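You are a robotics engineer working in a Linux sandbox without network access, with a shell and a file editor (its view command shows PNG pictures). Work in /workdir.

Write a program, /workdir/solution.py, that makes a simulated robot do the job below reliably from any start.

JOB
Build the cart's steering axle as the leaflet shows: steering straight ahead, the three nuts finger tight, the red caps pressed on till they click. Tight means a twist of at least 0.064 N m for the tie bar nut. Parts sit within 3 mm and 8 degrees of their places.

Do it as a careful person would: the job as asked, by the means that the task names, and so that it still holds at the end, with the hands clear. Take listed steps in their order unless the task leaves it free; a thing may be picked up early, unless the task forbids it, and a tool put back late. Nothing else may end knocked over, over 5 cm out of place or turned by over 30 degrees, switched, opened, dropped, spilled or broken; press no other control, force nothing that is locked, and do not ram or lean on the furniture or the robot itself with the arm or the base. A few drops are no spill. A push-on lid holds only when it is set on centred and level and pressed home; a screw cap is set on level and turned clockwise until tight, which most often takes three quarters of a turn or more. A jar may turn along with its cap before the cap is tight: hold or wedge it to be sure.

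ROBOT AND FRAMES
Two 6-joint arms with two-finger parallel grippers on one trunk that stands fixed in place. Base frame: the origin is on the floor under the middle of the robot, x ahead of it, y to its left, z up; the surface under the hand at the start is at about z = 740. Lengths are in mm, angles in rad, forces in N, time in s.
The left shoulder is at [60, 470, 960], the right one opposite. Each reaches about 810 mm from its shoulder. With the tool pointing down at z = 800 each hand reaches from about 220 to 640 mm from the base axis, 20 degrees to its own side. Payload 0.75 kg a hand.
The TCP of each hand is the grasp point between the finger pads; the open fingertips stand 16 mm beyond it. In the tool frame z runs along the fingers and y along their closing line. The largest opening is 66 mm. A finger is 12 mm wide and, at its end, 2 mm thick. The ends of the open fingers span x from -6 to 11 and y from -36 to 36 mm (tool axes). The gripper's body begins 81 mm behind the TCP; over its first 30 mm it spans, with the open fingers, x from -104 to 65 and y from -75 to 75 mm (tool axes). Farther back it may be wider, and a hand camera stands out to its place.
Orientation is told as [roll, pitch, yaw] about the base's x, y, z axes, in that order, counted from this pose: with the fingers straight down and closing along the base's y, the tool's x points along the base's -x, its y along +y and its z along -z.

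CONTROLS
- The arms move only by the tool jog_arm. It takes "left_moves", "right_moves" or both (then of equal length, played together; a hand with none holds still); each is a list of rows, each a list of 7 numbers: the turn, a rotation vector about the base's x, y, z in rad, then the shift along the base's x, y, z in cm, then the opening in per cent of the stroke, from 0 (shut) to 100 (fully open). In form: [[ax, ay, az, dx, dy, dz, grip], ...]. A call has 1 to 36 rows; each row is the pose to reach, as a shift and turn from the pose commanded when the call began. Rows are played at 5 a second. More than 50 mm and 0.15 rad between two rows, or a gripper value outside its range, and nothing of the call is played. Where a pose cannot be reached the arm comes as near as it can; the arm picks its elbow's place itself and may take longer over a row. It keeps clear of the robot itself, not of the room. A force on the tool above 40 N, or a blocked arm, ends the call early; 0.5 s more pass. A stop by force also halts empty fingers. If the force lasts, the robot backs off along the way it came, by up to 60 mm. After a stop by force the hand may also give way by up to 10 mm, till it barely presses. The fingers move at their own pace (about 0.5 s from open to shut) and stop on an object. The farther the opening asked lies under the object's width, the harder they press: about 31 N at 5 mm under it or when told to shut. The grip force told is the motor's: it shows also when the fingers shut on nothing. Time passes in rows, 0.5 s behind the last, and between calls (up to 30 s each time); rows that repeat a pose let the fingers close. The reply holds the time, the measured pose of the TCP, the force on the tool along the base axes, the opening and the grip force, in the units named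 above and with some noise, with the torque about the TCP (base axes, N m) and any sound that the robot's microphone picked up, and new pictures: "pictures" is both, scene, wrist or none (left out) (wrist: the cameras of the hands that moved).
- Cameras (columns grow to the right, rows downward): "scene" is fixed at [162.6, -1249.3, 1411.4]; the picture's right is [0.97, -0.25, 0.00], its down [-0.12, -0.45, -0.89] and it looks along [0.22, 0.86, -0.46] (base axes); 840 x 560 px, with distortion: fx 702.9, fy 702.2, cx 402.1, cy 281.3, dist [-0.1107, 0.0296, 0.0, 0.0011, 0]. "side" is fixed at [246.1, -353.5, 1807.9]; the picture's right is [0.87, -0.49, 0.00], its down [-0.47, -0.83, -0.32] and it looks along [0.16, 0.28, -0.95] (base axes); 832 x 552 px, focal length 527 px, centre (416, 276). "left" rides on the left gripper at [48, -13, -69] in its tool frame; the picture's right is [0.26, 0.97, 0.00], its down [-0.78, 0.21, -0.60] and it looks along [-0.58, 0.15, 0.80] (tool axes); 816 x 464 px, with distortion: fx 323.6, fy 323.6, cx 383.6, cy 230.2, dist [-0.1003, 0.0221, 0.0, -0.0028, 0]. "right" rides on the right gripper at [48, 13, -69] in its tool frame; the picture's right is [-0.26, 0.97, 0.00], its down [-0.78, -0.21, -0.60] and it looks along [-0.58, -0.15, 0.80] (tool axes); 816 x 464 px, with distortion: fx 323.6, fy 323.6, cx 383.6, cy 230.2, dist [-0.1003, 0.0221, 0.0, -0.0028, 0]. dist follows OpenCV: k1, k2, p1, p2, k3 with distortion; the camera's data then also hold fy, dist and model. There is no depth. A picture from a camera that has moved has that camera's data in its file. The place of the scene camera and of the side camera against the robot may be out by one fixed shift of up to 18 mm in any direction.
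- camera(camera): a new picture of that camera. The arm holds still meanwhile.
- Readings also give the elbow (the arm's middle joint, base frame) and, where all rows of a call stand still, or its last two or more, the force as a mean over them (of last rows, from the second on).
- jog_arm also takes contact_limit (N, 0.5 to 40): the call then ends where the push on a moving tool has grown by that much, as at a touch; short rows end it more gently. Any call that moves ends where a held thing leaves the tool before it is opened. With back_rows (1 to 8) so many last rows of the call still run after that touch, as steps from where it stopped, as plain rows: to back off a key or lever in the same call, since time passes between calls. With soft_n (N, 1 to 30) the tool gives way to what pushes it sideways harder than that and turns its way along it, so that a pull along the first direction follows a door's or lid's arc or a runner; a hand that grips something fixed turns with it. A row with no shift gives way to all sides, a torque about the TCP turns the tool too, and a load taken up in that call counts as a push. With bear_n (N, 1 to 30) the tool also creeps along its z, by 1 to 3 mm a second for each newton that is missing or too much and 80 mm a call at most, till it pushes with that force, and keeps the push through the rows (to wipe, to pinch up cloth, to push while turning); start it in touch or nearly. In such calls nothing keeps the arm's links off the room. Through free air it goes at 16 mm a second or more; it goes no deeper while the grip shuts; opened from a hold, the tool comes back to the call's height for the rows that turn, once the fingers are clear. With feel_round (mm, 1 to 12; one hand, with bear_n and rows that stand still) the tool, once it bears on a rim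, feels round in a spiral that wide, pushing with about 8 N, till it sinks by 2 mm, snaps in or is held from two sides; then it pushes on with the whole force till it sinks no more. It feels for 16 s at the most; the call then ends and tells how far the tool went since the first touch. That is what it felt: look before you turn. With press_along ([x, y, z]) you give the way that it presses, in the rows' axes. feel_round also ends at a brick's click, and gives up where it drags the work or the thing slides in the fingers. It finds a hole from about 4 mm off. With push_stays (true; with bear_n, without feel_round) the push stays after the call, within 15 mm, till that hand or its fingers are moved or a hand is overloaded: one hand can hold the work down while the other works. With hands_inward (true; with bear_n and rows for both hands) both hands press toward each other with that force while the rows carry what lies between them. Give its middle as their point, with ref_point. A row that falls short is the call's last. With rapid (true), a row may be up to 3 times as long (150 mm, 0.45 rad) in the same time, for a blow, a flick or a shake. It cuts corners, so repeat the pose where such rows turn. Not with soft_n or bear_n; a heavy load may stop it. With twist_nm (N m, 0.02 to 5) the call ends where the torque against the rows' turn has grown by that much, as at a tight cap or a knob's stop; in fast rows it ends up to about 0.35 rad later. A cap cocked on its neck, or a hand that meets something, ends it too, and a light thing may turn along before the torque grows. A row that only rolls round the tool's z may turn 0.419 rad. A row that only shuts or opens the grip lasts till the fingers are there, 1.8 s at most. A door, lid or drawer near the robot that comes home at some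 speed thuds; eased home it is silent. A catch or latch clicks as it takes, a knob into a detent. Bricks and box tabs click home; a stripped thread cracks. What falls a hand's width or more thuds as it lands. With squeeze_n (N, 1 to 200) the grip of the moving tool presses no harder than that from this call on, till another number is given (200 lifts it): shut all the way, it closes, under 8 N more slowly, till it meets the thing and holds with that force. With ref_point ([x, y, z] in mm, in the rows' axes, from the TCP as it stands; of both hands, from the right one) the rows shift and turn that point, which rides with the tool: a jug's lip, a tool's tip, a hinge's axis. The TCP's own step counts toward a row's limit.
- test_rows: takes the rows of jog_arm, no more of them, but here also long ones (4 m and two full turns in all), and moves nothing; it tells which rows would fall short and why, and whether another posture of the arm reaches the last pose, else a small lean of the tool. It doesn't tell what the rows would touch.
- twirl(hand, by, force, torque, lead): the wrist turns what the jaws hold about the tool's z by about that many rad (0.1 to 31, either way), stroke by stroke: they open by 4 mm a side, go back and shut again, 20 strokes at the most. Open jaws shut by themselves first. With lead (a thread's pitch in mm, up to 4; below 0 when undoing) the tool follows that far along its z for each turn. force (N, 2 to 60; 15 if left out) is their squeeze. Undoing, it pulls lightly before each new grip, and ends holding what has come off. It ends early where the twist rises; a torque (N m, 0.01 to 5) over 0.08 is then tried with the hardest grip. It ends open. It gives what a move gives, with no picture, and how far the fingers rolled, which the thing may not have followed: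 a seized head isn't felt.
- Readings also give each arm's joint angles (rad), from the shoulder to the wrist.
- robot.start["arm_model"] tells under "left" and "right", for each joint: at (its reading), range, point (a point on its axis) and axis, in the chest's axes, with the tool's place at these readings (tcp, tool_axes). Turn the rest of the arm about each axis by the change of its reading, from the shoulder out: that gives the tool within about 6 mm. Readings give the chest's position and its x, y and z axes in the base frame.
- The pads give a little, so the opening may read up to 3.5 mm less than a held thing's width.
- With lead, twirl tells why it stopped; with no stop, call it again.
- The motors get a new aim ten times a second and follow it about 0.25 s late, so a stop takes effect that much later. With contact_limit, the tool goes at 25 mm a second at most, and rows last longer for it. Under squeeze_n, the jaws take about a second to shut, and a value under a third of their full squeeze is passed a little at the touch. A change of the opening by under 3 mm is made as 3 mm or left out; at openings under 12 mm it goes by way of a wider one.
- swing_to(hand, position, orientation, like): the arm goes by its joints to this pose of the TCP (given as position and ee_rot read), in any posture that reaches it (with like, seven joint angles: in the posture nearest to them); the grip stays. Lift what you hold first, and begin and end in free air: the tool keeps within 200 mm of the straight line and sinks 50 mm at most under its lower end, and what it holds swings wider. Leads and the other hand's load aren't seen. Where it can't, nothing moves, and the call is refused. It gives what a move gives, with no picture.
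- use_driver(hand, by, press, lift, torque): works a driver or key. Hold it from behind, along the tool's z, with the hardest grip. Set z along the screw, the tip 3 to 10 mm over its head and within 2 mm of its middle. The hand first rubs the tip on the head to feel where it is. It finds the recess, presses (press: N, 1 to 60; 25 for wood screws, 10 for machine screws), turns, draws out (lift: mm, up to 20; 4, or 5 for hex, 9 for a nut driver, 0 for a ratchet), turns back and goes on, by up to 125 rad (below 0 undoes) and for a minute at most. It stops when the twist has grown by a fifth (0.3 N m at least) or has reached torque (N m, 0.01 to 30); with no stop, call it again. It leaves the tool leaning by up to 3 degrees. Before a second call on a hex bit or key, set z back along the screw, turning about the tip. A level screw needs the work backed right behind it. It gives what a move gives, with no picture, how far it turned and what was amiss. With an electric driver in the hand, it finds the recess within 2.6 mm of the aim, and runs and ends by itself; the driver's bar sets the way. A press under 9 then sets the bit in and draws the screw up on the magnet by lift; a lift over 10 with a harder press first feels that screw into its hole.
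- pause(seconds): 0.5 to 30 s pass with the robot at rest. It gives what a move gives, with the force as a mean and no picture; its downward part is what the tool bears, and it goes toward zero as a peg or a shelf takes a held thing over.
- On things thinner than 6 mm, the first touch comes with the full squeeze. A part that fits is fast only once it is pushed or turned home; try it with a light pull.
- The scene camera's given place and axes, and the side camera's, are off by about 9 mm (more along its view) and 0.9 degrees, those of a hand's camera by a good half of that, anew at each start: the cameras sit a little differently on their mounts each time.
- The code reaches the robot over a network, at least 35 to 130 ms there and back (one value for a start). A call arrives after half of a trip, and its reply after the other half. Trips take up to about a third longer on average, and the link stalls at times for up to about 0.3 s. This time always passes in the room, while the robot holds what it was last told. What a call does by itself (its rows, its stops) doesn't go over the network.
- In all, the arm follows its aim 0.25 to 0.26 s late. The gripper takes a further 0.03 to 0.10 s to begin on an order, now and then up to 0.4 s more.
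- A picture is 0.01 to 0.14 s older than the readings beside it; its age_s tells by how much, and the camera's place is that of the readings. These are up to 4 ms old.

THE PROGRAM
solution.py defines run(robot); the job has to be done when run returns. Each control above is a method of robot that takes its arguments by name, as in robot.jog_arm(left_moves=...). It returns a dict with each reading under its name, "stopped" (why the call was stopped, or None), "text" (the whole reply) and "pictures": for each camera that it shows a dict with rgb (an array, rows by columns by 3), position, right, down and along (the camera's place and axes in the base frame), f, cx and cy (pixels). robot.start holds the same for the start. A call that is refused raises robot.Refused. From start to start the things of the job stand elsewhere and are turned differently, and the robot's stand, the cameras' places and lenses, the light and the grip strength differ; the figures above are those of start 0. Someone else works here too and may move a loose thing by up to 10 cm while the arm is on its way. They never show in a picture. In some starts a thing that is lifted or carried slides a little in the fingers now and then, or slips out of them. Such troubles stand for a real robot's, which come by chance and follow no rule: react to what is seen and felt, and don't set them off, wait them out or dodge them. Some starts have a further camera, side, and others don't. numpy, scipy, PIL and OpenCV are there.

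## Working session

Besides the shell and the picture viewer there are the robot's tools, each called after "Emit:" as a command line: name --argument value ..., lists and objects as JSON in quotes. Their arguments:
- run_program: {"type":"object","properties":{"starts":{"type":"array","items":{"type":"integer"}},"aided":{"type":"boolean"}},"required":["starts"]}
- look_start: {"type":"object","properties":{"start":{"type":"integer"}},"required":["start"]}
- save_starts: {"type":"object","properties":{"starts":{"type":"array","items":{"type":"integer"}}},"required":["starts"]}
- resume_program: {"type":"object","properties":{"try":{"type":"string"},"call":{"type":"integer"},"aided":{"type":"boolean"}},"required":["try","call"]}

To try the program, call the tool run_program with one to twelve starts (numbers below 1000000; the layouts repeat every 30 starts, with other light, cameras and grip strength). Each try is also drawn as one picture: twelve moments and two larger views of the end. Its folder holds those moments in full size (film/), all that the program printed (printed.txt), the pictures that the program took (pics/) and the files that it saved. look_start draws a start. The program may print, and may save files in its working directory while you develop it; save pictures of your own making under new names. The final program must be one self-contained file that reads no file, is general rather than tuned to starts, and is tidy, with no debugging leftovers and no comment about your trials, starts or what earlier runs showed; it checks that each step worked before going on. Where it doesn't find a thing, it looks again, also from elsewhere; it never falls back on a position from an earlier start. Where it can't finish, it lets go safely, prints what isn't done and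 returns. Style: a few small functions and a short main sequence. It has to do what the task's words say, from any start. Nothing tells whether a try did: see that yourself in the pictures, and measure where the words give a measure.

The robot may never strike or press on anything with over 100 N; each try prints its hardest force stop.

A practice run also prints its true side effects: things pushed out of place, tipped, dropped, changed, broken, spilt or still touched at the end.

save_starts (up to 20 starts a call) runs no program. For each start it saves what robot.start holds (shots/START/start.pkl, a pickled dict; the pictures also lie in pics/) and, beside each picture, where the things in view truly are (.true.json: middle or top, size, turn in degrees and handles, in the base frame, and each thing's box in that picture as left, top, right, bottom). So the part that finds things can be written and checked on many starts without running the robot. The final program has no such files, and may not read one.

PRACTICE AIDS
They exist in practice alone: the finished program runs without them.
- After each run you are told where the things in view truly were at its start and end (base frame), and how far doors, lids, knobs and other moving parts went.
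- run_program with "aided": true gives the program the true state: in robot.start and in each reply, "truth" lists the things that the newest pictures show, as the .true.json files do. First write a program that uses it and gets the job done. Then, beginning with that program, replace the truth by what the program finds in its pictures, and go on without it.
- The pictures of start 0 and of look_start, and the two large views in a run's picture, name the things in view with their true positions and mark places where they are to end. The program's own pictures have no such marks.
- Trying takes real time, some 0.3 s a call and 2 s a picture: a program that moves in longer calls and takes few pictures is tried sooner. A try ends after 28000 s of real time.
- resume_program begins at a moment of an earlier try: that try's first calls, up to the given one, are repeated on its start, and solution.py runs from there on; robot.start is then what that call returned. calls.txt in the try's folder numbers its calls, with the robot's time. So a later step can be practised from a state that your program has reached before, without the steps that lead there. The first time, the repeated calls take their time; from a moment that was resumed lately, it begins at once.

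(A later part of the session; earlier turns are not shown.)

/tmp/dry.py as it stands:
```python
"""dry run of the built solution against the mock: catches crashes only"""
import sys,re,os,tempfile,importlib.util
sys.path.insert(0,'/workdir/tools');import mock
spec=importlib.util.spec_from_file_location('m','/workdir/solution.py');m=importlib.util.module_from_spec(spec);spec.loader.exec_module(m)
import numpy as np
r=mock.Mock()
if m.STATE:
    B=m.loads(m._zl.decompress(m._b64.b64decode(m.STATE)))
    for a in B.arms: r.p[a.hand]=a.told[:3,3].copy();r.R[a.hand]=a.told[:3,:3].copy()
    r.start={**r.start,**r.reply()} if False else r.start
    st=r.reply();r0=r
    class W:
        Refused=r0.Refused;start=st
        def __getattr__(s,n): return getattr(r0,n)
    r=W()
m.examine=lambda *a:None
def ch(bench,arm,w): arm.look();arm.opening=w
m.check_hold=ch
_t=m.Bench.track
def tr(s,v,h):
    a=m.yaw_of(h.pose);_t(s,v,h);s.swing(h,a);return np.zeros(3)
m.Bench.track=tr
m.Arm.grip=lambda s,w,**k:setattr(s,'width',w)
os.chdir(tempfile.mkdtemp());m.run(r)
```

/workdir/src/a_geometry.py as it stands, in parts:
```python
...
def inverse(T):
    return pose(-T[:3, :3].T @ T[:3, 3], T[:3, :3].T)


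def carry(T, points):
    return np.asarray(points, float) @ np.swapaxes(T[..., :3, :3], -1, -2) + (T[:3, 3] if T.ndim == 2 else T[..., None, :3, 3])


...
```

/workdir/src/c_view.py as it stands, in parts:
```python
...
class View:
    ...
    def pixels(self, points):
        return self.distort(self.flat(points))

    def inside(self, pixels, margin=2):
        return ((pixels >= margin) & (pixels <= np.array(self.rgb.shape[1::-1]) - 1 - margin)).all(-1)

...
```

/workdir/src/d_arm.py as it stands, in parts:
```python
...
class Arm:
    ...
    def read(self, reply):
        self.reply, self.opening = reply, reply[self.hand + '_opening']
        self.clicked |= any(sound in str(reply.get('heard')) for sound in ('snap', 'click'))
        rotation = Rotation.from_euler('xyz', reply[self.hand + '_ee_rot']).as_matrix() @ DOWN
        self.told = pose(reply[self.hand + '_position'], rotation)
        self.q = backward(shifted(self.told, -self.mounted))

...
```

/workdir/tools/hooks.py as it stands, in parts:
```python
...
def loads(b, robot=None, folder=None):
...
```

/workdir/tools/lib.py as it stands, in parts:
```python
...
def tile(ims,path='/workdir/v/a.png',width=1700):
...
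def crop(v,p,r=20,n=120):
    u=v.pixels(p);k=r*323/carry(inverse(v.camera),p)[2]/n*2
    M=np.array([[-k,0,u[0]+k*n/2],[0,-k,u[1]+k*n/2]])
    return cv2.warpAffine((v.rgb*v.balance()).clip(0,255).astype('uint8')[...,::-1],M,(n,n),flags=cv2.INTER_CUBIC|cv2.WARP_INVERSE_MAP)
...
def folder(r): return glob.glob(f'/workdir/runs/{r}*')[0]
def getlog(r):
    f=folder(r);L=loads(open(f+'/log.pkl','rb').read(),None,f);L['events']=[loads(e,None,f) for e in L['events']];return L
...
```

```bash
cd /workdir && cat tools/hooks.py tools/build.py tools/x1.py tools/x2.py tools/x3.py tools/x_survey.py tools/ev.py tools/lib.py tools/dry.py
```

```text
# ================= development hooks =================
import pickle as _pk, io as _io, base64 as _b64, zlib as _zl, time as _tm, traceback as _tb
np.set_printoptions(precision=2, suppress=True, linewidth=200)
LOG = dict(views=[], calls=[], events=[])
CALLS = [CALL0]
class Counted:
    def __init__(s, r): s._r = r; s.start = r.start; s.Refused = r.Refused
    def __getattr__(s, n):
        f = getattr(s._r, n)
        def g(**k):
            o = f(**k); CALLS[0] += 1
            LOG['calls'].append((CALLS[0], n, k, {a: b for a, b in o.items() if a not in ('pictures',)}))
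            if o.get('stopped') or any('out of reach' in a for a in o): say('CALL', n, o.get('stopped'), [a for a in o if 'out of reach' in a])
            for a in o:
                if not a.startswith(('left_', 'right_', 'left j', 'right j', 'chest', 'time_s', 'stopped', 'text', 'pictures', 'stops so far', 'right joints allow', 'left joints allow')): say('KEY', a, o[a])
            return o
        return g
def say(*a): print(f'[{CALLS[0]}]', *a, flush=True)
_look0 = Arm.look
def _look(s):
    v = _look0(s); v.call, v.hand = CALLS[0], s.hand; LOG['views'].append(dumps(v)); return v
Arm.look = _look
KINDS = {k.name: k for k in list(globals().values()) if isinstance(k, Kind)}
def _new(name): return object.__new__(globals()[name])
class _P(_pk.Pickler):
    def __init__(s, f, light): super().__init__(f); s.light = light
    def persistent_id(s, o):
        if o is _new: return ('new',)
        if isinstance(o, Kind): return ('kind', o.name)
        if isinstance(o, Counted): return ('robot',)
        if isinstance(o, View): return ('view', {k: v for k, v in o.__dict__.items() if k not in ('rgb', 'smooth', 'signals', 'fingers')})
    def reducer_override(s, o):
        for c, drop in ((Arm, ('robot', 'reply')), (Part, ()), (Seat, ()), (Bench, ('views',))):
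            if isinstance(o, c): return _new, (c.__name__,), {k: v for k, v in o.__dict__.items() if k not in drop}
        return NotImplemented
Part.seat = None
Arm.lead = -SAG
Arm.clicked = False
def dumps(o):
    f = _io.BytesIO(); _P(f, True).dump(o); return f.getvalue()
def loads(b, robot=None, folder=None):
    class U(_pk.Unpickler):
        def persistent_load(s, p):
            if p[0] == 'kind': return KINDS[p[1]]
            if p[0] == 'robot': return robot
            if p[0] == 'new': return _new
            o = object.__new__(dict(view=View, arm=Arm, part=Part, bench=Bench)[p[0]]); o.__dict__.update(p[1])
            if p[0] == 'arm':
                o.robot, o.load = robot, None
                if robot: o.read(robot.start)
            if p[0] == 'bench':
                o.views = []; o.beam = Part(BEAM, np.eye(4)); o.lost = np.zeros(3)
                for a, i in zip(o.arms, o.load): a.load = None if i is None else o.parts[i]
            if p[0] == 'view':
                o.signals = {}; o.fingers = [(FINGERS[side], o.tool @ pose(Y * side * o.opening / 2)) for side in FINGERS]
                o.__class__ = LazyView; o.folder = folder
            return o
    o = U(_io.BytesIO(b)).load()
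    if isinstance(o, Bench):
        o.views = []
        for a in o.arms:
            a.robot = robot
            if robot: a.read(robot.start)
    return o
class LazyView(View):
    def __getattr__(s, n):
        if n not in ('rgb', 'smooth'): raise AttributeError(n)
        s.rgb = cv2.imread(picfile(s.folder, s.call, s.hand))[..., ::-1].copy(); s.smooth = cv2.GaussianBlur(s.rgb, (0, 0), 0.9)
        return s.__dict__[n]
def mark(bench, name):
    say('MARK', name); open(f'state_{CALLS[0]:04d}.pkl', 'wb').write(dumps(bench))
def event(*a): LOG['events'].append(dumps((CALLS[0], *a)))
def resumed(robot): return loads(_zl.decompress(_b64.b64decode(STATE)), robot)
_inner_run = run
def run(robot):
    try: _inner_run(Counted(robot))
    except BaseException: _tb.print_exc()
    finally: open('log.pkl', 'wb').write(dumps(LOG))
"""usage: build.py [limit_s] [extra.py] [state_file] | build.py final"""
import sys,glob,re,base64,zlib
src=''.join(open(f).read() for f in sorted(glob.glob('/workdir/src/*.py')))
a=sys.argv[1:]
if a[:1]==['final']:
    src='\n'.join(l for l in src.split('\n') if not l.rstrip().endswith('# dev'))
else:
    for f in a[1:]:
        if f.endswith('.py'): src+='\n'+open(f).read()
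    st=[f for f in a if f.endswith('.pkl')]
    call=int(re.search(r'state_(\d+)',st[0]).group(1)) if st else 0
    src+=open('/workdir/tools/hooks.py').read().replace('CALL0',str(call))
    src+='STATE = %r\n'%(base64.b64encode(zlib.compress(open(st[0],'rb').read())) if st else None)
    src+=open('/workdir/tools/watchdog.txt').read().replace('LIMIT_S',a[0])
    print('resume at',call)
compile(src,'solution.py','exec');open('/workdir/solution.py','w').write(src)
def cap_test(how):
    def method(bench, plan, seat):
        arm, part = plan.arm, plan.arm.load
        def tell(t): say(t, gap(goal, arm.carried) * [1, 1, 1, 57, 57, 57], arm.reply[arm.hand + '_force'], arm.opening)
        travel(bench, arm, shifted(plan.goal, Z * (seat.rise + 20)) @ inverse(arm.held))
        goal = line_up(bench, plan, seat, np.zeros(3))
        for h in (0, 2.5, 5):
            lower(arm, shifted(goal, Z * (seat.rise - h)), touch=True); tell(f'cap -{h}')
        if how < 2:
            for force in (5, 10, 15, 20, 25, 30):
                arm.press(force); tell(f'press {force}')
                if 'click' in arm.reply['text']: print(arm.reply['text']); break
        else:
            for force in (10, 25):
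                arm.play([arm.command] * 15, bear_n=force); tell(f'bear {force}'); print(arm.reply['text'])
                if 'click' in arm.reply['text']: break
            arm.anchor()
        let_go(arm, plan.width, 40)
        check_seat(bench, part, seat, arm.look())
    return method

def run(robot):
    bench = resumed(robot)
    for y in PINS[::-1]:
        fit(bench, COLLAR, Seat(bench.beam, (0, y, BEAM_TOP), 50))
    links = [fit(bench, kind, Seat(bench.beam, (0, y, BEAM_TOP + 8), 42)) for kind, y in ((YOKE, 0), (RIGHT_KNUCKLE, -140), (LEFT_KNUCKLE, 140))]
    for i, y in enumerate(PINS[::-1]):
        fit(bench, CAP, Seat(bench.beam, (0, y, BEAM_TOP + 40), 10), cap_test(i))
    for link in links:
        fit(bench, SPACER, Seat(link, (LEVER, 0, PLATE), STUD_TOP - PLATE))
    mark(bench, 'end')
def run(robot):
    bench = resumed(robot)
    links = [bench.of(k)[0] for k in (RIGHT_KNUCKLE, YOKE, LEFT_KNUCKLE)]
    fit(bench, TIE_BAR, Seat(links[1], (LEVER, 0, PLATE + 10), STUD_TOP - PLATE - 10))
    for link in links:
        fit(bench, WASHER, Seat(link, (LEVER, 0, 18), STUD_TOP - 18, 4))
    mark(bench, 'end')
def nut_test(bench, plan, seat):
    arm, part = plan.arm, plan.arm.load
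    def tell(t): say(t, gap(goal, arm.carried)[:3], 'q5', round(arm.q[5], 2), arm.reply[arm.hand + '_force'], arm.reply[arm.hand + '_torque'], arm.opening, 't', arm.reply['time_s'])
    travel(bench, arm, shifted(plan.goal, Z * (seat.rise + 20)) @ inverse(arm.held))
    goal = line_up(bench, plan, seat, np.zeros(3))
    say('held', arm.held[:3, 3])
    for h in (1, 3, 5):
        lower(arm, shifted(goal, Z * (seat.rise - h)), touch=True); tell(f'nut -{h}')
    upright = arm.tool()[:3, :3]
    for i, by in enumerate((3.2, 6.3, 20, 31, 31)):
        arm.twirl(by, force=15, torque=0.12, lead=1.25)
        print(arm.reply['text'].split('chest axes')[-1].split('\n', 1)[-1])
        say('twirled', by, carry(arm.tool(), (0, 0, 13)) - seat.pose[:3, 3], 'q5', round(arm.q[5], 2), arm.reply[arm.hand + '_force'], arm.opening, 't', arm.reply['time_s'])
        arm.load = None
        view = arm.look()
        part.pose, part.seat = shifted(seat.pose, Z * 5), None
        shift = bench.track(view, seat.host)
        poses = np.array([pose(seat.pose[:3, 3] + shift + Z * z, turn(Z * a)) for z in np.arange(-1, 12, 1.) for a in np.arange(6) * 0.175])
        fits = [refine(NUT, T, [view], bench.scene(part), [.3, .3, 1, 0, 0, .1], (3, 2)) for T in poses[::3]]
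        T, share = max(fits, key=lambda f: f[1])
        say('nut at', T[:3, 3] - shift - seat.pose[:3, 3], round(share, 2))
        event('seat', NUT, T, [view], bench.parts, bench.parts.index(part))
        if 'stop' in arm.reply['text'].replace('stops so far', ''): say('TEXT has stop')
        if carry(arm.tool(), (0, 0, 13))[2] - seat.pose[2, 3] < 1.5: break
        miss = seat.pose[:3, 3] + shift - carry(arm.tool(), (0, 0, 13))
        arm.trim(shifted(arm.tool(), miss * (1, 1, 0)), tolerance=1.0)
    part.pose, part.seat = seat.pose, seat
    arm.rise(40)

def run(robot):
    bench = resumed(robot)
    links = [bench.of(k)[0] for k in LINKS]
    say([(p.middle.round(), round(p.tilt, 2)) for p in bench.of(NUT)])
    for link in (links[0], links[2], links[1]):
        fit(bench, NUT, Seat(link, (LEVER, 0, 20), STUD_TOP - 20), nut_test)
    mark(bench, 'end')
def run(robot):
    bench = Bench([Arm(robot, 'right'), Arm(robot, 'left')])
    for arm in bench.arms:
        calibrate(bench, arm); say(arm.hand, arm.errors * np.r_[1,1,1,[1e3]*6,[1]*6,[1e3]*3])
    park(bench, bench.arms[1])
    event('survey', bench.views)
    mark(bench, 'surveyed')
"""ev.py RUN TAG[,TAG] [first last] [-k kind] [-e]: overlays of logged events"""
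exec(open('/workdir/tools/lib.py').read())
a=sys.argv[1:];ev='-e' in a;kd=a[a.index('-k')+1] if '-k' in a else '';n=int(a[a.index('-n')+1]) if '-n' in a else 200
lo,hi=(int(a[2]),int(a[3])) if len(a)>3 and a[2].isdigit() else (0,1e9)
ims=[]
for r in a[0].split(','):
  for e in getlog(r)['events']:
    if e[1] in a[1].split(',') and lo<=e[0]<=hi and kd in e[2].name:
        _,tag,kind,T,views,parts,i=e;scene=[(JIG,np.eye(4))]+[(p.kind.solids,p.pose) for j,p in enumerate(parts) if j!=i]
        for v in views:
            im=overlay(v,kind,T,scene,r=kind.radius*(1.8 if kind.turns>1 else 1.1),n=n if kind.turns>1 else 2*n);cv2.putText(im,f'{r[-2:]} {e[0]} {tag}',(2,12),0,.4,(255,255,255));ims.append(im)
            if ev:
                P=Patch(v,carry(T,kind.middle),kind.radius*1.8,scene);x=P.channels.transpose(1,2,0).clip(0,255).astype('uint8')[...,::-1]
                y=np.repeat(((P.evidence(kind.colour)+1)*127).astype('uint8')[...,None],3,2);ims.append(cv2.resize(np.vstack([x,y]),(len(im)//2,len(im))))
tile(ims)
import glob,pickle,sys,time,os
for _f in sorted(glob.glob('/workdir/src/*.py')): exec(compile(open(_f).read(),_f,'exec'))
np.set_printoptions(precision=2,suppress=True,linewidth=200)
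def draw(v,Es,s=1,gamma=.6):
    im=cv2.resize((255*(v.rgb[...,::-1]/255.)**gamma).astype('uint8'),None,fx=s,fy=s,interpolation=cv2.INTER_CUBIC)
    for (own,n,pl,f),T in Es:
      for a,b,k in zip(v.pixels(carry(T,own)),v.distort(pl),f):
        a=tuple(((a+.5)*s-.5).round().astype(int))
        if k: cv2.line(im,a,tuple(((b+.5)*s-.5).round().astype(int)),(0,0,255))
        cv2.circle(im,a,0 if s<3 else 1,(0,255,0) if k else (255,0,255),-1)
    return im[::-1,::-1].copy()
def tile(ims,path='/workdir/v/a.png',width=1700):
    rows=[[]]
    for i in ims:
        if rows[-1] and sum(a.shape[1] for a in rows[-1])+i.shape[1]>width: rows.append([])
        rows[-1].append(i)
    W=max(sum(i.shape[1] for i in r) for r in rows);out=[]
    for r in rows:
        H=max(i.shape[0] for i in r);a=np.hstack([np.pad(i,((0,H-len(i)),(0,0),(0,0))) for i in r]);out.append(np.pad(a,((0,2),(0,W-a.shape[1]),(0,0))))
    cv2.imwrite(path,np.vstack(out))
def dataset(run,hand,tags=('view',)):
    d=pickle.load(open(f'/workdir/runs/{run}/log.pkl','rb'))
    class R: start={**d['log'][0],'arm_model':d['model']}
    arm=Arm(R,hand);V=[]
    for e in d['log']:
        if e['hand']==hand and e['tag'] in tags and 'img' in e:
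            arm.read({**e,'pictures':{hand:{**e['cam'],'rgb':cv2.imread(f'/workdir/runs/{run}/'+e['img'])[...,::-1]}}});V.append(arm.look())
    return arm,V
RUNS=['006_start0','007_start13','007_start22','007_start34','007_start47']
import json
def truth(n):
    th={}
    for f in sorted(glob.glob(f'/workdir/shots/{n%30}/pics/*.true.json')):
        for t in json.load(open(f))['things']: th[t['name'],tuple(t['centre'])]=t
    o=np.array([t['centre'] for t in th.values() if t['name']=='steering tie bar'][0])-[151,0,16]
    return [{**t,'p':np.array(t['centre'])-o} for t in th.values()]
def calibrated(run):
    E=pickle.load(open('/workdir/v/errs.pkl','rb'));out=[]
    for hand in('left','right'):
        arm,V=dataset(run,hand);arm.errors=E[run,hand]
        for v in V: arm.place_view(v)
        out+=V
    return out
def sees(v,p,m=15): return bool(v.inside(v.pixels(p),m)) and np.isinf(cast(v.eye,unit(p+np.array([[0,0,0],[12,0,0],[-12,0,0],[0,12,0],[0,-12,0]])-v.eye),v.fingers)[0]).all()
def crop(v,p,r=20,n=120):
    u=v.pixels(p);k=r*323/carry(inverse(v.camera),p)[2]/n*2
    M=np.array([[-k,0,u[0]+k*n/2],[0,-k,u[1]+k*n/2]])
    return cv2.warpAffine((v.rgb*v.balance()).clip(0,255).astype('uint8')[...,::-1],M,(n,n),flags=cv2.INTER_CUBIC|cv2.WARP_INVERSE_MAP)
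def sweep(V,P,n=12,q=50):
    mid=P.reshape(-1,3).mean(0);st=[]
    for v in sorted(V,key=lambda v:norm(v.eye-mid)):
        u=v.pixels(P);ok=v.inside(u)&(norm(v.flat(P),axis=-1)<1.8)
        if ok.mean()<.15: continue
        s=P[::4,::4];free=np.isinf(cast(v.eye,unit(s.reshape(-1,3)-v.eye),v.fingers)[0]).reshape(s.shape[:2])
        ok&=cv2.resize(cv2.erode(free.astype('uint8'),np.ones((3,3))),P.shape[1::-1],interpolation=0)>0
        if ok.mean()<.15: continue
        st.append(np.where(ok[...,None],v.sample(v.rgb,u)*v.balance(),np.nan).astype('f4'))
        if len(st)>=n: break
    st=np.sort(np.array(st),0);k=(np.isfinite(st).sum(0,keepdims=True)-1).clip(0)*q//100
    return np.nan_to_num(np.take_along_axis(st,k,0)[0]).clip(0,255).astype('uint8')[...,::-1].copy()
def top(V,x0,x1,y0,y1,z,s,T=np.eye(4),tick=20,gamma=1,**k):
    A,B=np.meshgrid(np.arange(x1,x0,-1/s),np.arange(y1,y0,-1/s),indexing='ij')
    im=(255*(sweep(V,carry(T,np.stack([A,B,0*A+z],-1)),**k)/255.)**gamma).astype('uint8')
    for x in range(-(-x0//tick)*tick,x1,tick): cv2.line(im,(0,int((x1-x)*s)),(8,int((x1-x)*s)),(0,255,0));cv2.putText(im,str(x),(9,int((x1-x)*s)+4),0,.35,(255,0,0))
    for y in range(-(-y0//tick)*tick,y1,tick): cv2.line(im,(int((y1-y)*s),0),(int((y1-y)*s),8),(0,255,0));cv2.putText(im,str(y),(int((y1-y)*s)-10,18),0,.35,(255,0,0))
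    return im
def overlay(v,kind,T,scene,r=None,n=240,reach=2.5):
    p=carry(T,kind.middle);u=v.pixels(p);k=(r or kind.radius*1.4)*323/carry(inverse(v.camera),p)[2]/n*2
    M=np.array([[-k,0,u[0]+k*n/2],[0,-k,u[1]+k*n/2]])
    im=cv2.warpAffine((255*((v.rgb*v.balance()).clip(0,255)/255)**.7).astype('uint8')[...,::-1],M,(n,n),flags=cv2.INTER_CUBIC|cv2.WARP_INVERSE_MAP)
    own,nn,pl,f=v.edges(kind.solids,T,scene+[(kind.solids,T)],reach);to=lambda a:tuple(((M[:,2]-a)/k).round().astype(int))
    for a,b,g in zip(v.pixels(carry(T,own)),v.distort(pl),f):
        if g: cv2.line(im,to(a),to(b),(0,0,255))
        cv2.circle(im,to(a),0,(0,255,0) if g else (255,0,255),-1)
    return im
def run(robot): pass
exec(open('/workdir/tools/hooks.py').read().replace('CALL0','0'))
def folder(r): return glob.glob(f'/workdir/runs/{r}*')[0]
def getlog(r):
    f=folder(r);L=loads(open(f+'/log.pkl','rb').read(),None,f);L['events']=[loads(e,None,f) for e in L['events']];return L
def getstate(r,n=None):
    f=folder(r);return loads(open(f+f'/state_{n:04d}.pkl' if n else sorted(glob.glob(f+'/state_*'))[0],'rb').read(),None,f)
def surveyed(r): return [e[2] for e in getlog(r)['events'] if e[1]=='survey'][0]
_PF={}
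def picfile(f,call,hand):
    if f not in _PF:
        L=loads(open(f+'/log.pkl','rb').read(),None,f);cs=[c[0] for c in L['calls'] if c[1]=='camera' or 'pictures' in c[2]]
        fs=[p for p in sorted(glob.glob(f+'/pics/*.png'),key=lambda p:int(os.path.basename(p).split('_')[0])) if 'left' in p or 'right' in p]
        _PF[f]=dict(zip(cs[::-1],fs[::-1]))
    return _PF[f].get(call,f+f'/pics/000_{hand}.png')
def joints_log(r,hand,a,b):
    L=getlog(r);arm=[x for x in getstate(r).arms if x.hand==hand][0];out=[]
    for n,name,k,o in L['calls']:
        arm.read(o);out.append((n,k,arm.q.copy(),arm.tool(),o))
    return arm,[x for x in out if a<=x[0]<=b]
def commands_log(r,hand):
    arm,J=joints_log(r,hand,0,1e9);cmd=forward([a for a in getstate(r).arms if a.hand==hand][0].command);out=[]
    for n,k,q,T,o in J:
        if hand+'_moves' in k:
            C=backward(np.array([pose(cmd[:3,3]+np.array(r[3:6])*10,turn(r[:3])@cmd[:3,:3]) for r in k[hand+'_moves']]));cmd=forward(C[-1])
            if o['stopped']: cmd=forward(q)
            out.append((n,C,q,T,o))
    return arm,out
"""Dry run of the built solution against a mock with joint play and sag (no contact, no real pictures): catches crashes only."""
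import sys,re,os,tempfile,importlib.util
sys.path.insert(0,'/workdir/tools');import mock
spec=importlib.util.spec_from_file_location('m','/workdir/solution.py');m=importlib.util.module_from_spec(spec);spec.loader.exec_module(m)
import numpy as np
B=m.loads(m._zl.decompress(m._b64.b64decode(m.STATE)));A={a.hand:a for a in B.arms}
class M(mock.Mock):
    def __init__(s):
        super().__init__();s.s0=s.start;s.c={h:a.command.copy() for h,a in A.items()};s.q={h:a.q.copy() for h,a in A.items()};s.sync()
    def sync(s):
        for h,a in A.items(): T=m.forward(s.q[h]);s.p[h]=T[:3,3]+a.mounted;s.R[h]=T[:3,:3]
    def jog_arm(s,left_moves=None,right_moves=None,pictures=None,**k):
        hs=[]
        for h,rows in(('left',left_moves),('right',right_moves)):
            if rows is None: continue
            a=np.array([[0]*7]+rows,float);assert 1<=len(rows)<=36;assert np.linalg.norm(np.diff(a[:,3:6],axis=0),axis=1).max()<=5.0001
            T=m.forward(s.c[h])
            for r in a[1:]:
                s.c[h]=m.backward(m.pose(T[:3,3]+r[3:6]*10,m.turn(r[:3])@T[:3,:3]));s.q[h]=np.clip(s.q[h],s.c[h]+m.SAG-m.FRICTION,s.c[h]+m.SAG+m.FRICTION)
            s.g[h]=a[-1,6]*.66;hs.append(h)
        s.sync();return {**s.reply(hs if pictures else ()),**({'heard':'snap'} if 'bear_n' in k else {})}
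    def twirl(s,**k): return s.reply(())
r0=M()
class W:
    Refused=r0.Refused;start=r0.reply()
    def __getattr__(s,n): return getattr(r0,n)
m.examine=lambda *a:None
def ch(bench,arm,w): arm.look();arm.opening=w
m.check_hold=ch;m.Arm.holds=lambda s,w:True
_t=m.Bench.track
def tr(s,v,h):
    a=m.yaw_of(h.pose);_t(s,v,h);s.swing(h,a);return np.zeros(3)
m.Bench.track=tr
_c=m.check_seat
def cs(b,p,s,v):
    try: _c(b,p,s,v)
    except m.Trouble:
        p.seat=s
        if p not in b.parts: b.parts.append(p)
m.check_seat=cs
os.chdir(tempfile.mkdtemp());m.run(W())
```

```bash
cd /workdir && ls runs/018_start0 runs/018_start0/pics runs/018_start0/film && cut -c1-260 runs/018_start0/printed.txt | head -120
```

```text
runs/018_start0:
calls.txt
film
film.png
log.pkl
pics
printed.txt
solution.py
state_0497.pkl
state_0531.pkl

runs/018_start0/film:
00_720s.png
01_758s.png
02_798s.png
03_840s.png
04_885s.png
05_932s.png
06_987s.png
07_1062s.png
08_1133s.png
09_1206s.png
10_1293s.png
11_1293s.png

runs/018_start0/pics:
557_left.json
557_left.png
559_right.json
559_right.png
560_right.json
560_right.png
566_right.json
566_right.png
568_right.json
568_right.png
574_right.json
574_right.png
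578_right.json
578_right.png
584_right.json
584_right.png
590_right.json
590_right.png
595_right.json
595_right.png
597_right.json
597_right.png
598_right.json
598_right.png
603_right.json
603_right.png
609_right.json
609_right.png
611_left.json
611_left.png
612_left.json
612_left.png
617_left.json
617_left.png
619_left.json
619_left.png
[497] [(array([   6., -322.,    4.]), np.float64(0.0)), (array([ -18., -492.,   -8.]), np.float64(0.0)), (array([  18., -504.,   -8.]), np.float64(0.0))]
[497] MARK nut
[500] examine nut 0.8 [ -17.49 -492.45   -8.21] moved [ 0.19 -0.26  0.02] tilt 0
[500] plan right 0.3 True [  79.96 -137.33   52.7 ] tilt 0
[503] at grasp [ 1.52 -0.48  0.76 -0.03 -0.15 -0.1 ]
[504] gripped [ 1.62 -0.58  0.55 -0.03 -0.15  0.19] 12.2 of 13.0
[505] in hand 0.47 12.2 [0.6  0.08 0.38] [-0.01 -0.08 -0.04]
[507] in hand 0.53 12.2 [-0.7  -0.04  0.01] [ 0.   -0.15 -0.  ]
[507] track right knuckle 0.52 [-0.24  0.43 -0.28] 0.5
[508] lined up [0. 0.] [-0.21 -0.09 11.9   0.07  0.12 -0.06]
[508] held [ 2.22  0.04 18.23]
[509] nut -1 [ 1.24 -0.36 11.64] q5 -0.41 [-0.2, -0.5, 1.8] [-0.02, 0.1, 0.01] 12.2 t 940.8
[510] nut -3 [0.49 0.63 8.25] q5 -0.41 [0.4, -1.2, 0.6] [0.02, 0.09, -0.04] 12.2 t 941.8
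[511] nut -5 [0.99 0.33 7.65] q5 -0.41 [-1.5, -1.1, 2.9] [0.03, 0.19, 0.01] 12.2 t 942.8
[512] KEY fingers rolled 3.194
[512] KEY strokes 3
stops so far: 1, the hardest at 41 N
fingers rolled: 3.194
strokes: 3
[512] twirled 3.2 [ 1.03  1.84 11.2 ] q5 2.31 [0.5, 0.4, 0.0] 21.2 t 958.2
[513] track right knuckle 0.58 [ 0.16  0.33 -0.16] 3.7
[513] nut at [ 0.23 -0.06  5.97] 0.46
[515] KEY fingers rolled 6.301
[515] KEY strokes 3
stops so far: 1, the hardest at 41 N
fingers rolled: 6.301
strokes: 3
[515] twirled 6.3 [2.58 2.57 8.59] q5 2.33 [-3.9, -1.1, -0.2] 23.4 t 986.7
[516] track right knuckle 0.59 [-0.06  0.41 -0.13] 2.5
[516] nut at [-0.07 -0.04  4.61] 0.48
[520] KEY fingers rolled 8.639
[520] KEY strokes 9
stops so far: 1, the hardest at 41 N
fingers rolled: 8.639
strokes: 9
[520] twirled 20 [  0.09 -10.11   2.59] q5 2.75 [2.4, 1.3, 0.5] 21.1 t 1061.9
[521] track right knuckle 0.53 [-0.09  0.16 -0.31] -6.2
[521] nut at [ 0.05 -0.15  3.24] 0.44
[525] KEY fingers rolled 6.126
[525] KEY strokes 6
stops so far: 1, the hardest at 41 N
fingers rolled: 6.126
strokes: 6
[525] twirled 31 [ 1.42 11.47  9.6 ] q5 2.53 [-0.4, 0.1, 0.0] 41.3 t 1132.7
[526] track right knuckle 0.57 [-0.    0.19 -0.03] 2.7
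[526] nut at [-0.05 -0.1   1.64] 0.43
[529] CALL twirl the twist at the wrist rose to the torque asked for []
[529] KEY fingers rolled 5.585
[529] KEY strokes 8
stops so far: 1, the hardest at 41 N
fingers rolled: 5.585
strokes: 8
stopped: the twist at the wrist rose to the torque asked for
[529] twirled 31 [ -3.   -15.32  -0.05] q5 2.63 [1.9, 0.9, 2.2] 19.2 t 1205.7
[530] track right knuckle 0.51 [0.21 0.1  0.2 ] -4.7
[530] nut at [-0.02 -0.03  0.11] 0.26
[531] MARK nut
[533] examine nut 0.87 [   6.63 -321.31    4.22] moved [0.97 1.05 0.29] tilt 0
[533] plan right 8.5 False [-72.  80.  -0.] tilt 0
[536] at grasp [ 1.46  0.41  0.31 -0.13 -0.42  0.1 ]
[537] gripped [ 1.47  0.02 -0.28 -0.24 -0.4   0.1 ] 12.2 of 13.0
[538] in hand 0.44 12.2 [1.63 0.2  0.52] [-0.02 -0.03 -0.07]
[541] set down [-1.43 -1.46 -0.03  0.3   0.05 -0.19]
[544] examine nut 0.87 [-73.25  78.24   3.98] moved [ 1.13  1.26 -0.53] tilt 0
[547] examine nut 0.83 [-72.6   78.56   3.89] moved [ 0.66  0.32 -0.09] tilt 0
[547] plan left 5.9 True [ 79.73 133.42  52.7 ] tilt 7
[550] at grasp [-0.53  0.31 -0.17  0.13 -0.1   0.03]
[551] gripped [-2.06 -0.89 -0.29 -0.03 -0.07 -0.11] 12.0 of 13.0
[552] in hand 0.48 12.0 [-0.85 -0.14  0.27] [0.   0.11 0.12]
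[554] in hand 0.55 12.0 [ 0.54 -0.02  0.21] [-0.01  0.19  0.03]
[554] track left knuckle 0.57 [-0.12 -0.17 -0.07] -2.7
[558] lined up [0. 0.] [ 0.48 -0.57 14.11 -0.07  0.03  0.12]
[558] held [ 0.76 -0.17 17.86]
[559] nut -1 [0.06 0.66 7.93] q5 0.37 [2.3, -1.5, 0.7] [0.09, 0.08, -0.02] 12.0 t 1263.4
[560] nut -3 [-0.08  0.45  7.4 ] q5 0.38 [-4.0, 3.5, 1.4] [-0.05, 0.02, -0.01] 12.0 t 1264.4
[561] nut -5 [ 0.08 -0.12  6.98] q5 0.38 [-5.2, 3.1, 2.5] [-0.07, 0.02, 0.0] 12.0 t 1265.4
WATCHDOG
Traceback (most recent call last):
  File "solution.py", line 1661, in run
    try: _inner_run(Counted(robot))
         ~~~~~~~~~~^^^^^^^^^^^^^^^^
  File "solution.py", line 1583, in run
    fit(bench, NUT, Seat(link, (LEVER, 0, 20), STUD_TOP - 20), nut_test)
    ~~~^^^^^^^^^^^^^^^^^^^^^^^^^^^^^^^^^^^^^^^^^^^^^^^^^^^^^^^^^^^^^^^^^
  File "solution.py", line 1542, in fit
    method(bench, plan, seat)
    ~~~~~~^^^^^^^^^^^^^^^^^^^
  File "solution.py", line 1559, in nut_test
    arm.twirl(by, force=15, torque=0.12, lead=1.25)
    ~~~~~~~~~^^^^^^^^^^^^^^^^^^^^^^^^^^^^^^^^^^^^^^
  File "solution.py", line 654, in twirl
    self.read(self.robot.twirl(hand=self.hand, by=by, **options))
              ~~~~~~~~~~~~~~~~^^^^^^^^^^^^^^^^^^^^^^^^^^^^^^^^^^
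  File "solution.py", line 1596, in g
    o = f(**k); CALLS[0] += 1
KeyboardInterrupt
real s 1200 cpu s 12
```

```bash
cd /workdir && python3 - <<'E'
exec(open('tools/lib.py').read())
ims=[cv2.imread(f'runs/018_start0/pics/{n}.png')[::-1,::-1] for n in ('557_left','611_left','612_left','617_left','619_left','609_right')]
tile([(255*(i/255.)**.7).astype('uint8') for i in ims])
E
```

```text
(no output)
```

View /workdir/v/a.png

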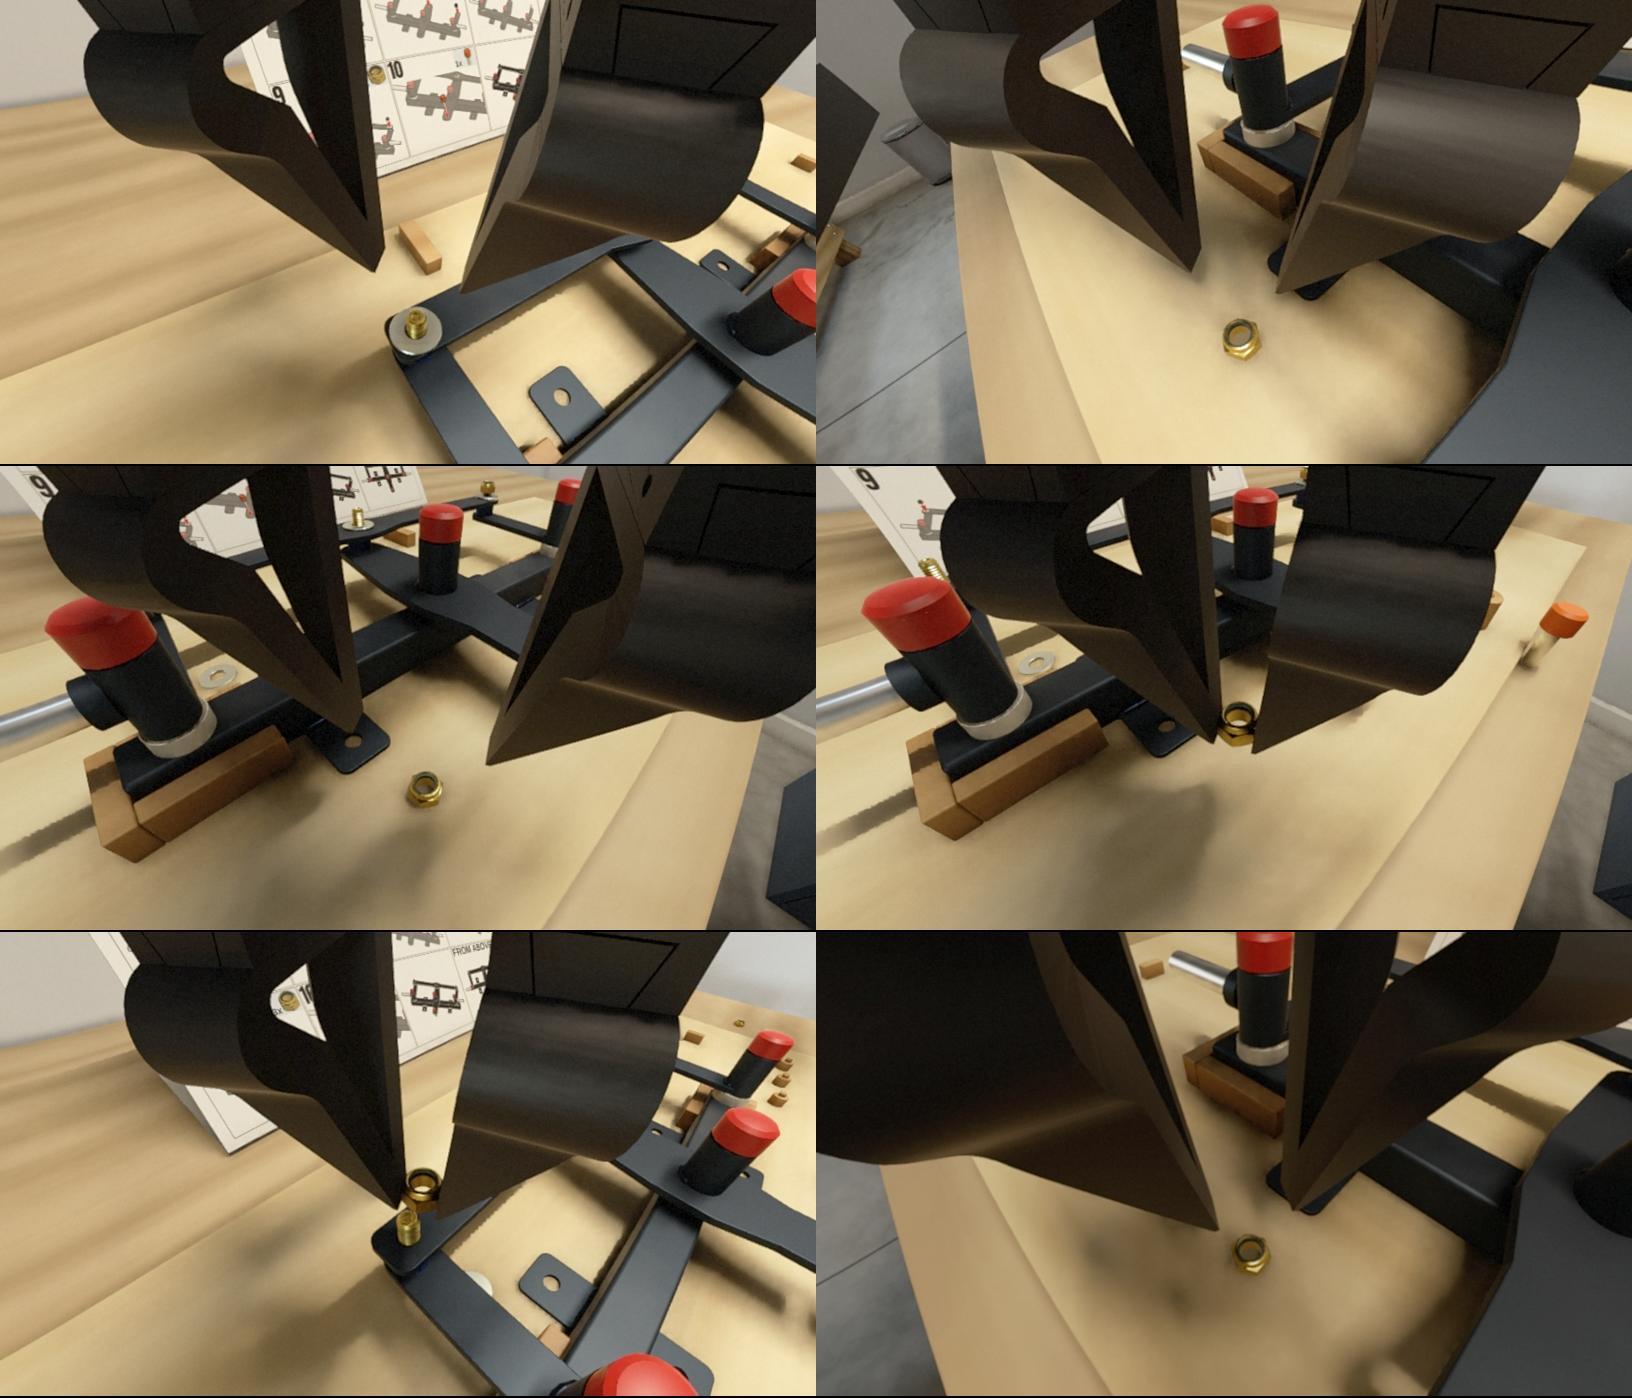

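```bash
cd /workdir && python3 - <<'E'
exec(open('tools/lib.py').read())
fs=sorted(glob.glob('runs/018_start0/film/*.png'))
ims=[cv2.imread(f) for f in fs];print(ims[0].shape)
tile([cv2.resize(i,None,fx=.66,fy=.66,interpolation=cv2.INTER_AREA) for i in ims[4:]])
E
tail -70 runs/018_start0/calls.txt | cut -c1-150 | head -50
```

```text
(400, 640, 3)
493 910.0 s jog_arm
494 911.0 s jog_arm
495 912.0 s jog_arm
496 913.6 s jog_arm
497 915.4 s jog_arm
498 919.1 s jog_arm
499 922.7 s jog_arm
500 926.6 s jog_arm
501 928.5 s jog_arm
502 929.8 s jog_arm
503 930.8 s jog_arm
504 932.4 s jog_arm
505 934.0 s jog_arm
506 936.9 s jog_arm
507 938.3 s jog_arm
508 939.8 s jog_arm
509 940.8 s jog_arm
510 941.8 s jog_arm
511 942.8 s jog_arm
512 958.2 s twirl
513 959.0 s jog_arm
514 960.5 s jog_arm
515 986.7 s twirl
516 987.5 s jog_arm
517 989.1 s jog_arm
518 990.1 s jog_arm
519 991.1 s jog_arm
520 1061.9 s twirl
521 1062.7 s jog_arm
522 1064.3 s jog_arm
523 1065.3 s jog_arm
524 1066.3 s jog_arm
525 1132.7 s twirl
526 1133.5 s jog_arm
527 1135.1 s jog_arm
528 1136.1 s jog_arm
529 1205.7 s twirl
530 1206.5 s jog_arm
531 1208.9 s jog_arm
532 1212.1 s jog_arm
533 1215.0 s jog_arm
534 1217.2 s jog_arm
535 1218.4 s jog_arm
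536 1219.5 s jog_arm
537 1221.1 s jog_arm
538 1222.9 s jog_arm
539 1226.6 s jog_arm
540 1228.2 s jog_arm
541 1229.3 s jog_arm
542 1230.3 s jog_arm
```

View /workdir/v/a.png

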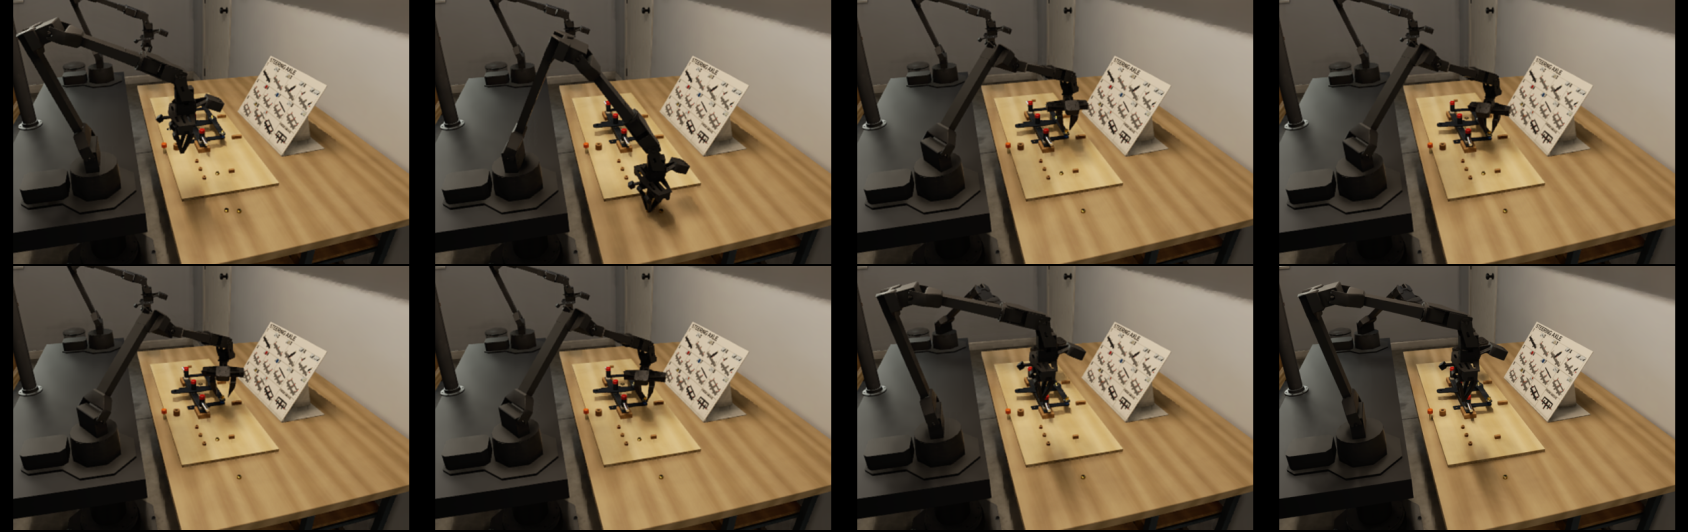

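```bash
cd /workdir && python3 - <<'E'
exec(open('tools/lib.py').read())
L=getlog('018_start0');f=folder('018_start0');ims=[];seen=set()
for b in L['views']:
    v=loads(b,None,f)
    if v.call in seen: continue
    seen.add(v.call)
    p=np.array([75,130,15.])
    if v.inside(v.pixels(p),0) and carry(inverse(v.camera),p)[2]>0:
        im=crop(v,p,45,280);cv2.putText(im,f'{v.call} {v.hand}',(2,12),0,.5,(255,255,255));ims.append(im)
tile(ims)
for c in L['calls']:
    if c[1]=='twirl' or c[3].get('heard'): print(c[0],c[1],c[3].get('heard'),c[3]['time_s'])
E
```

```text
512 twirl None 958.2
515 twirl None 986.7
520 twirl None 1061.9
525 twirl None 1132.7
529 twirl None 1205.7
```

View /workdir/v/a.png

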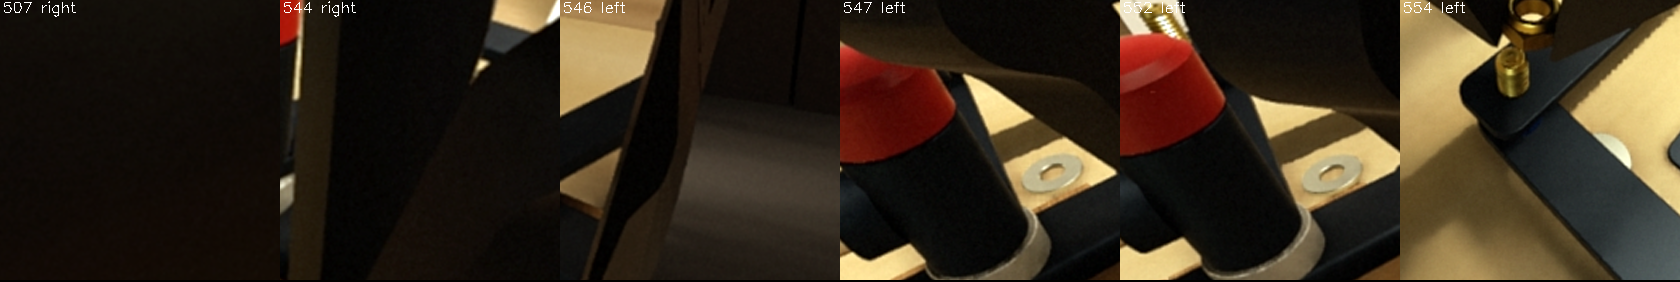

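```bash
cd /workdir && python3 - <<'E'
exec(open('tools/lib.py').read())
fs=sorted(glob.glob('runs/018_start0/film/*.png'))
ims=[cv2.imread(f) for f in fs]
out=[]
for f,i in zip(fs[4:],ims[4:]):
    c=cv2.resize((255*(i[140:220,255:355]/255.)**.7).astype('uint8'),None,fx=4,fy=4,interpolation=cv2.INTER_CUBIC);cv2.putText(c,f[-12:],(2,12),0,.5,(255,255,255));out.append(c)
tile(out)
E
```

```text
(no output)
```

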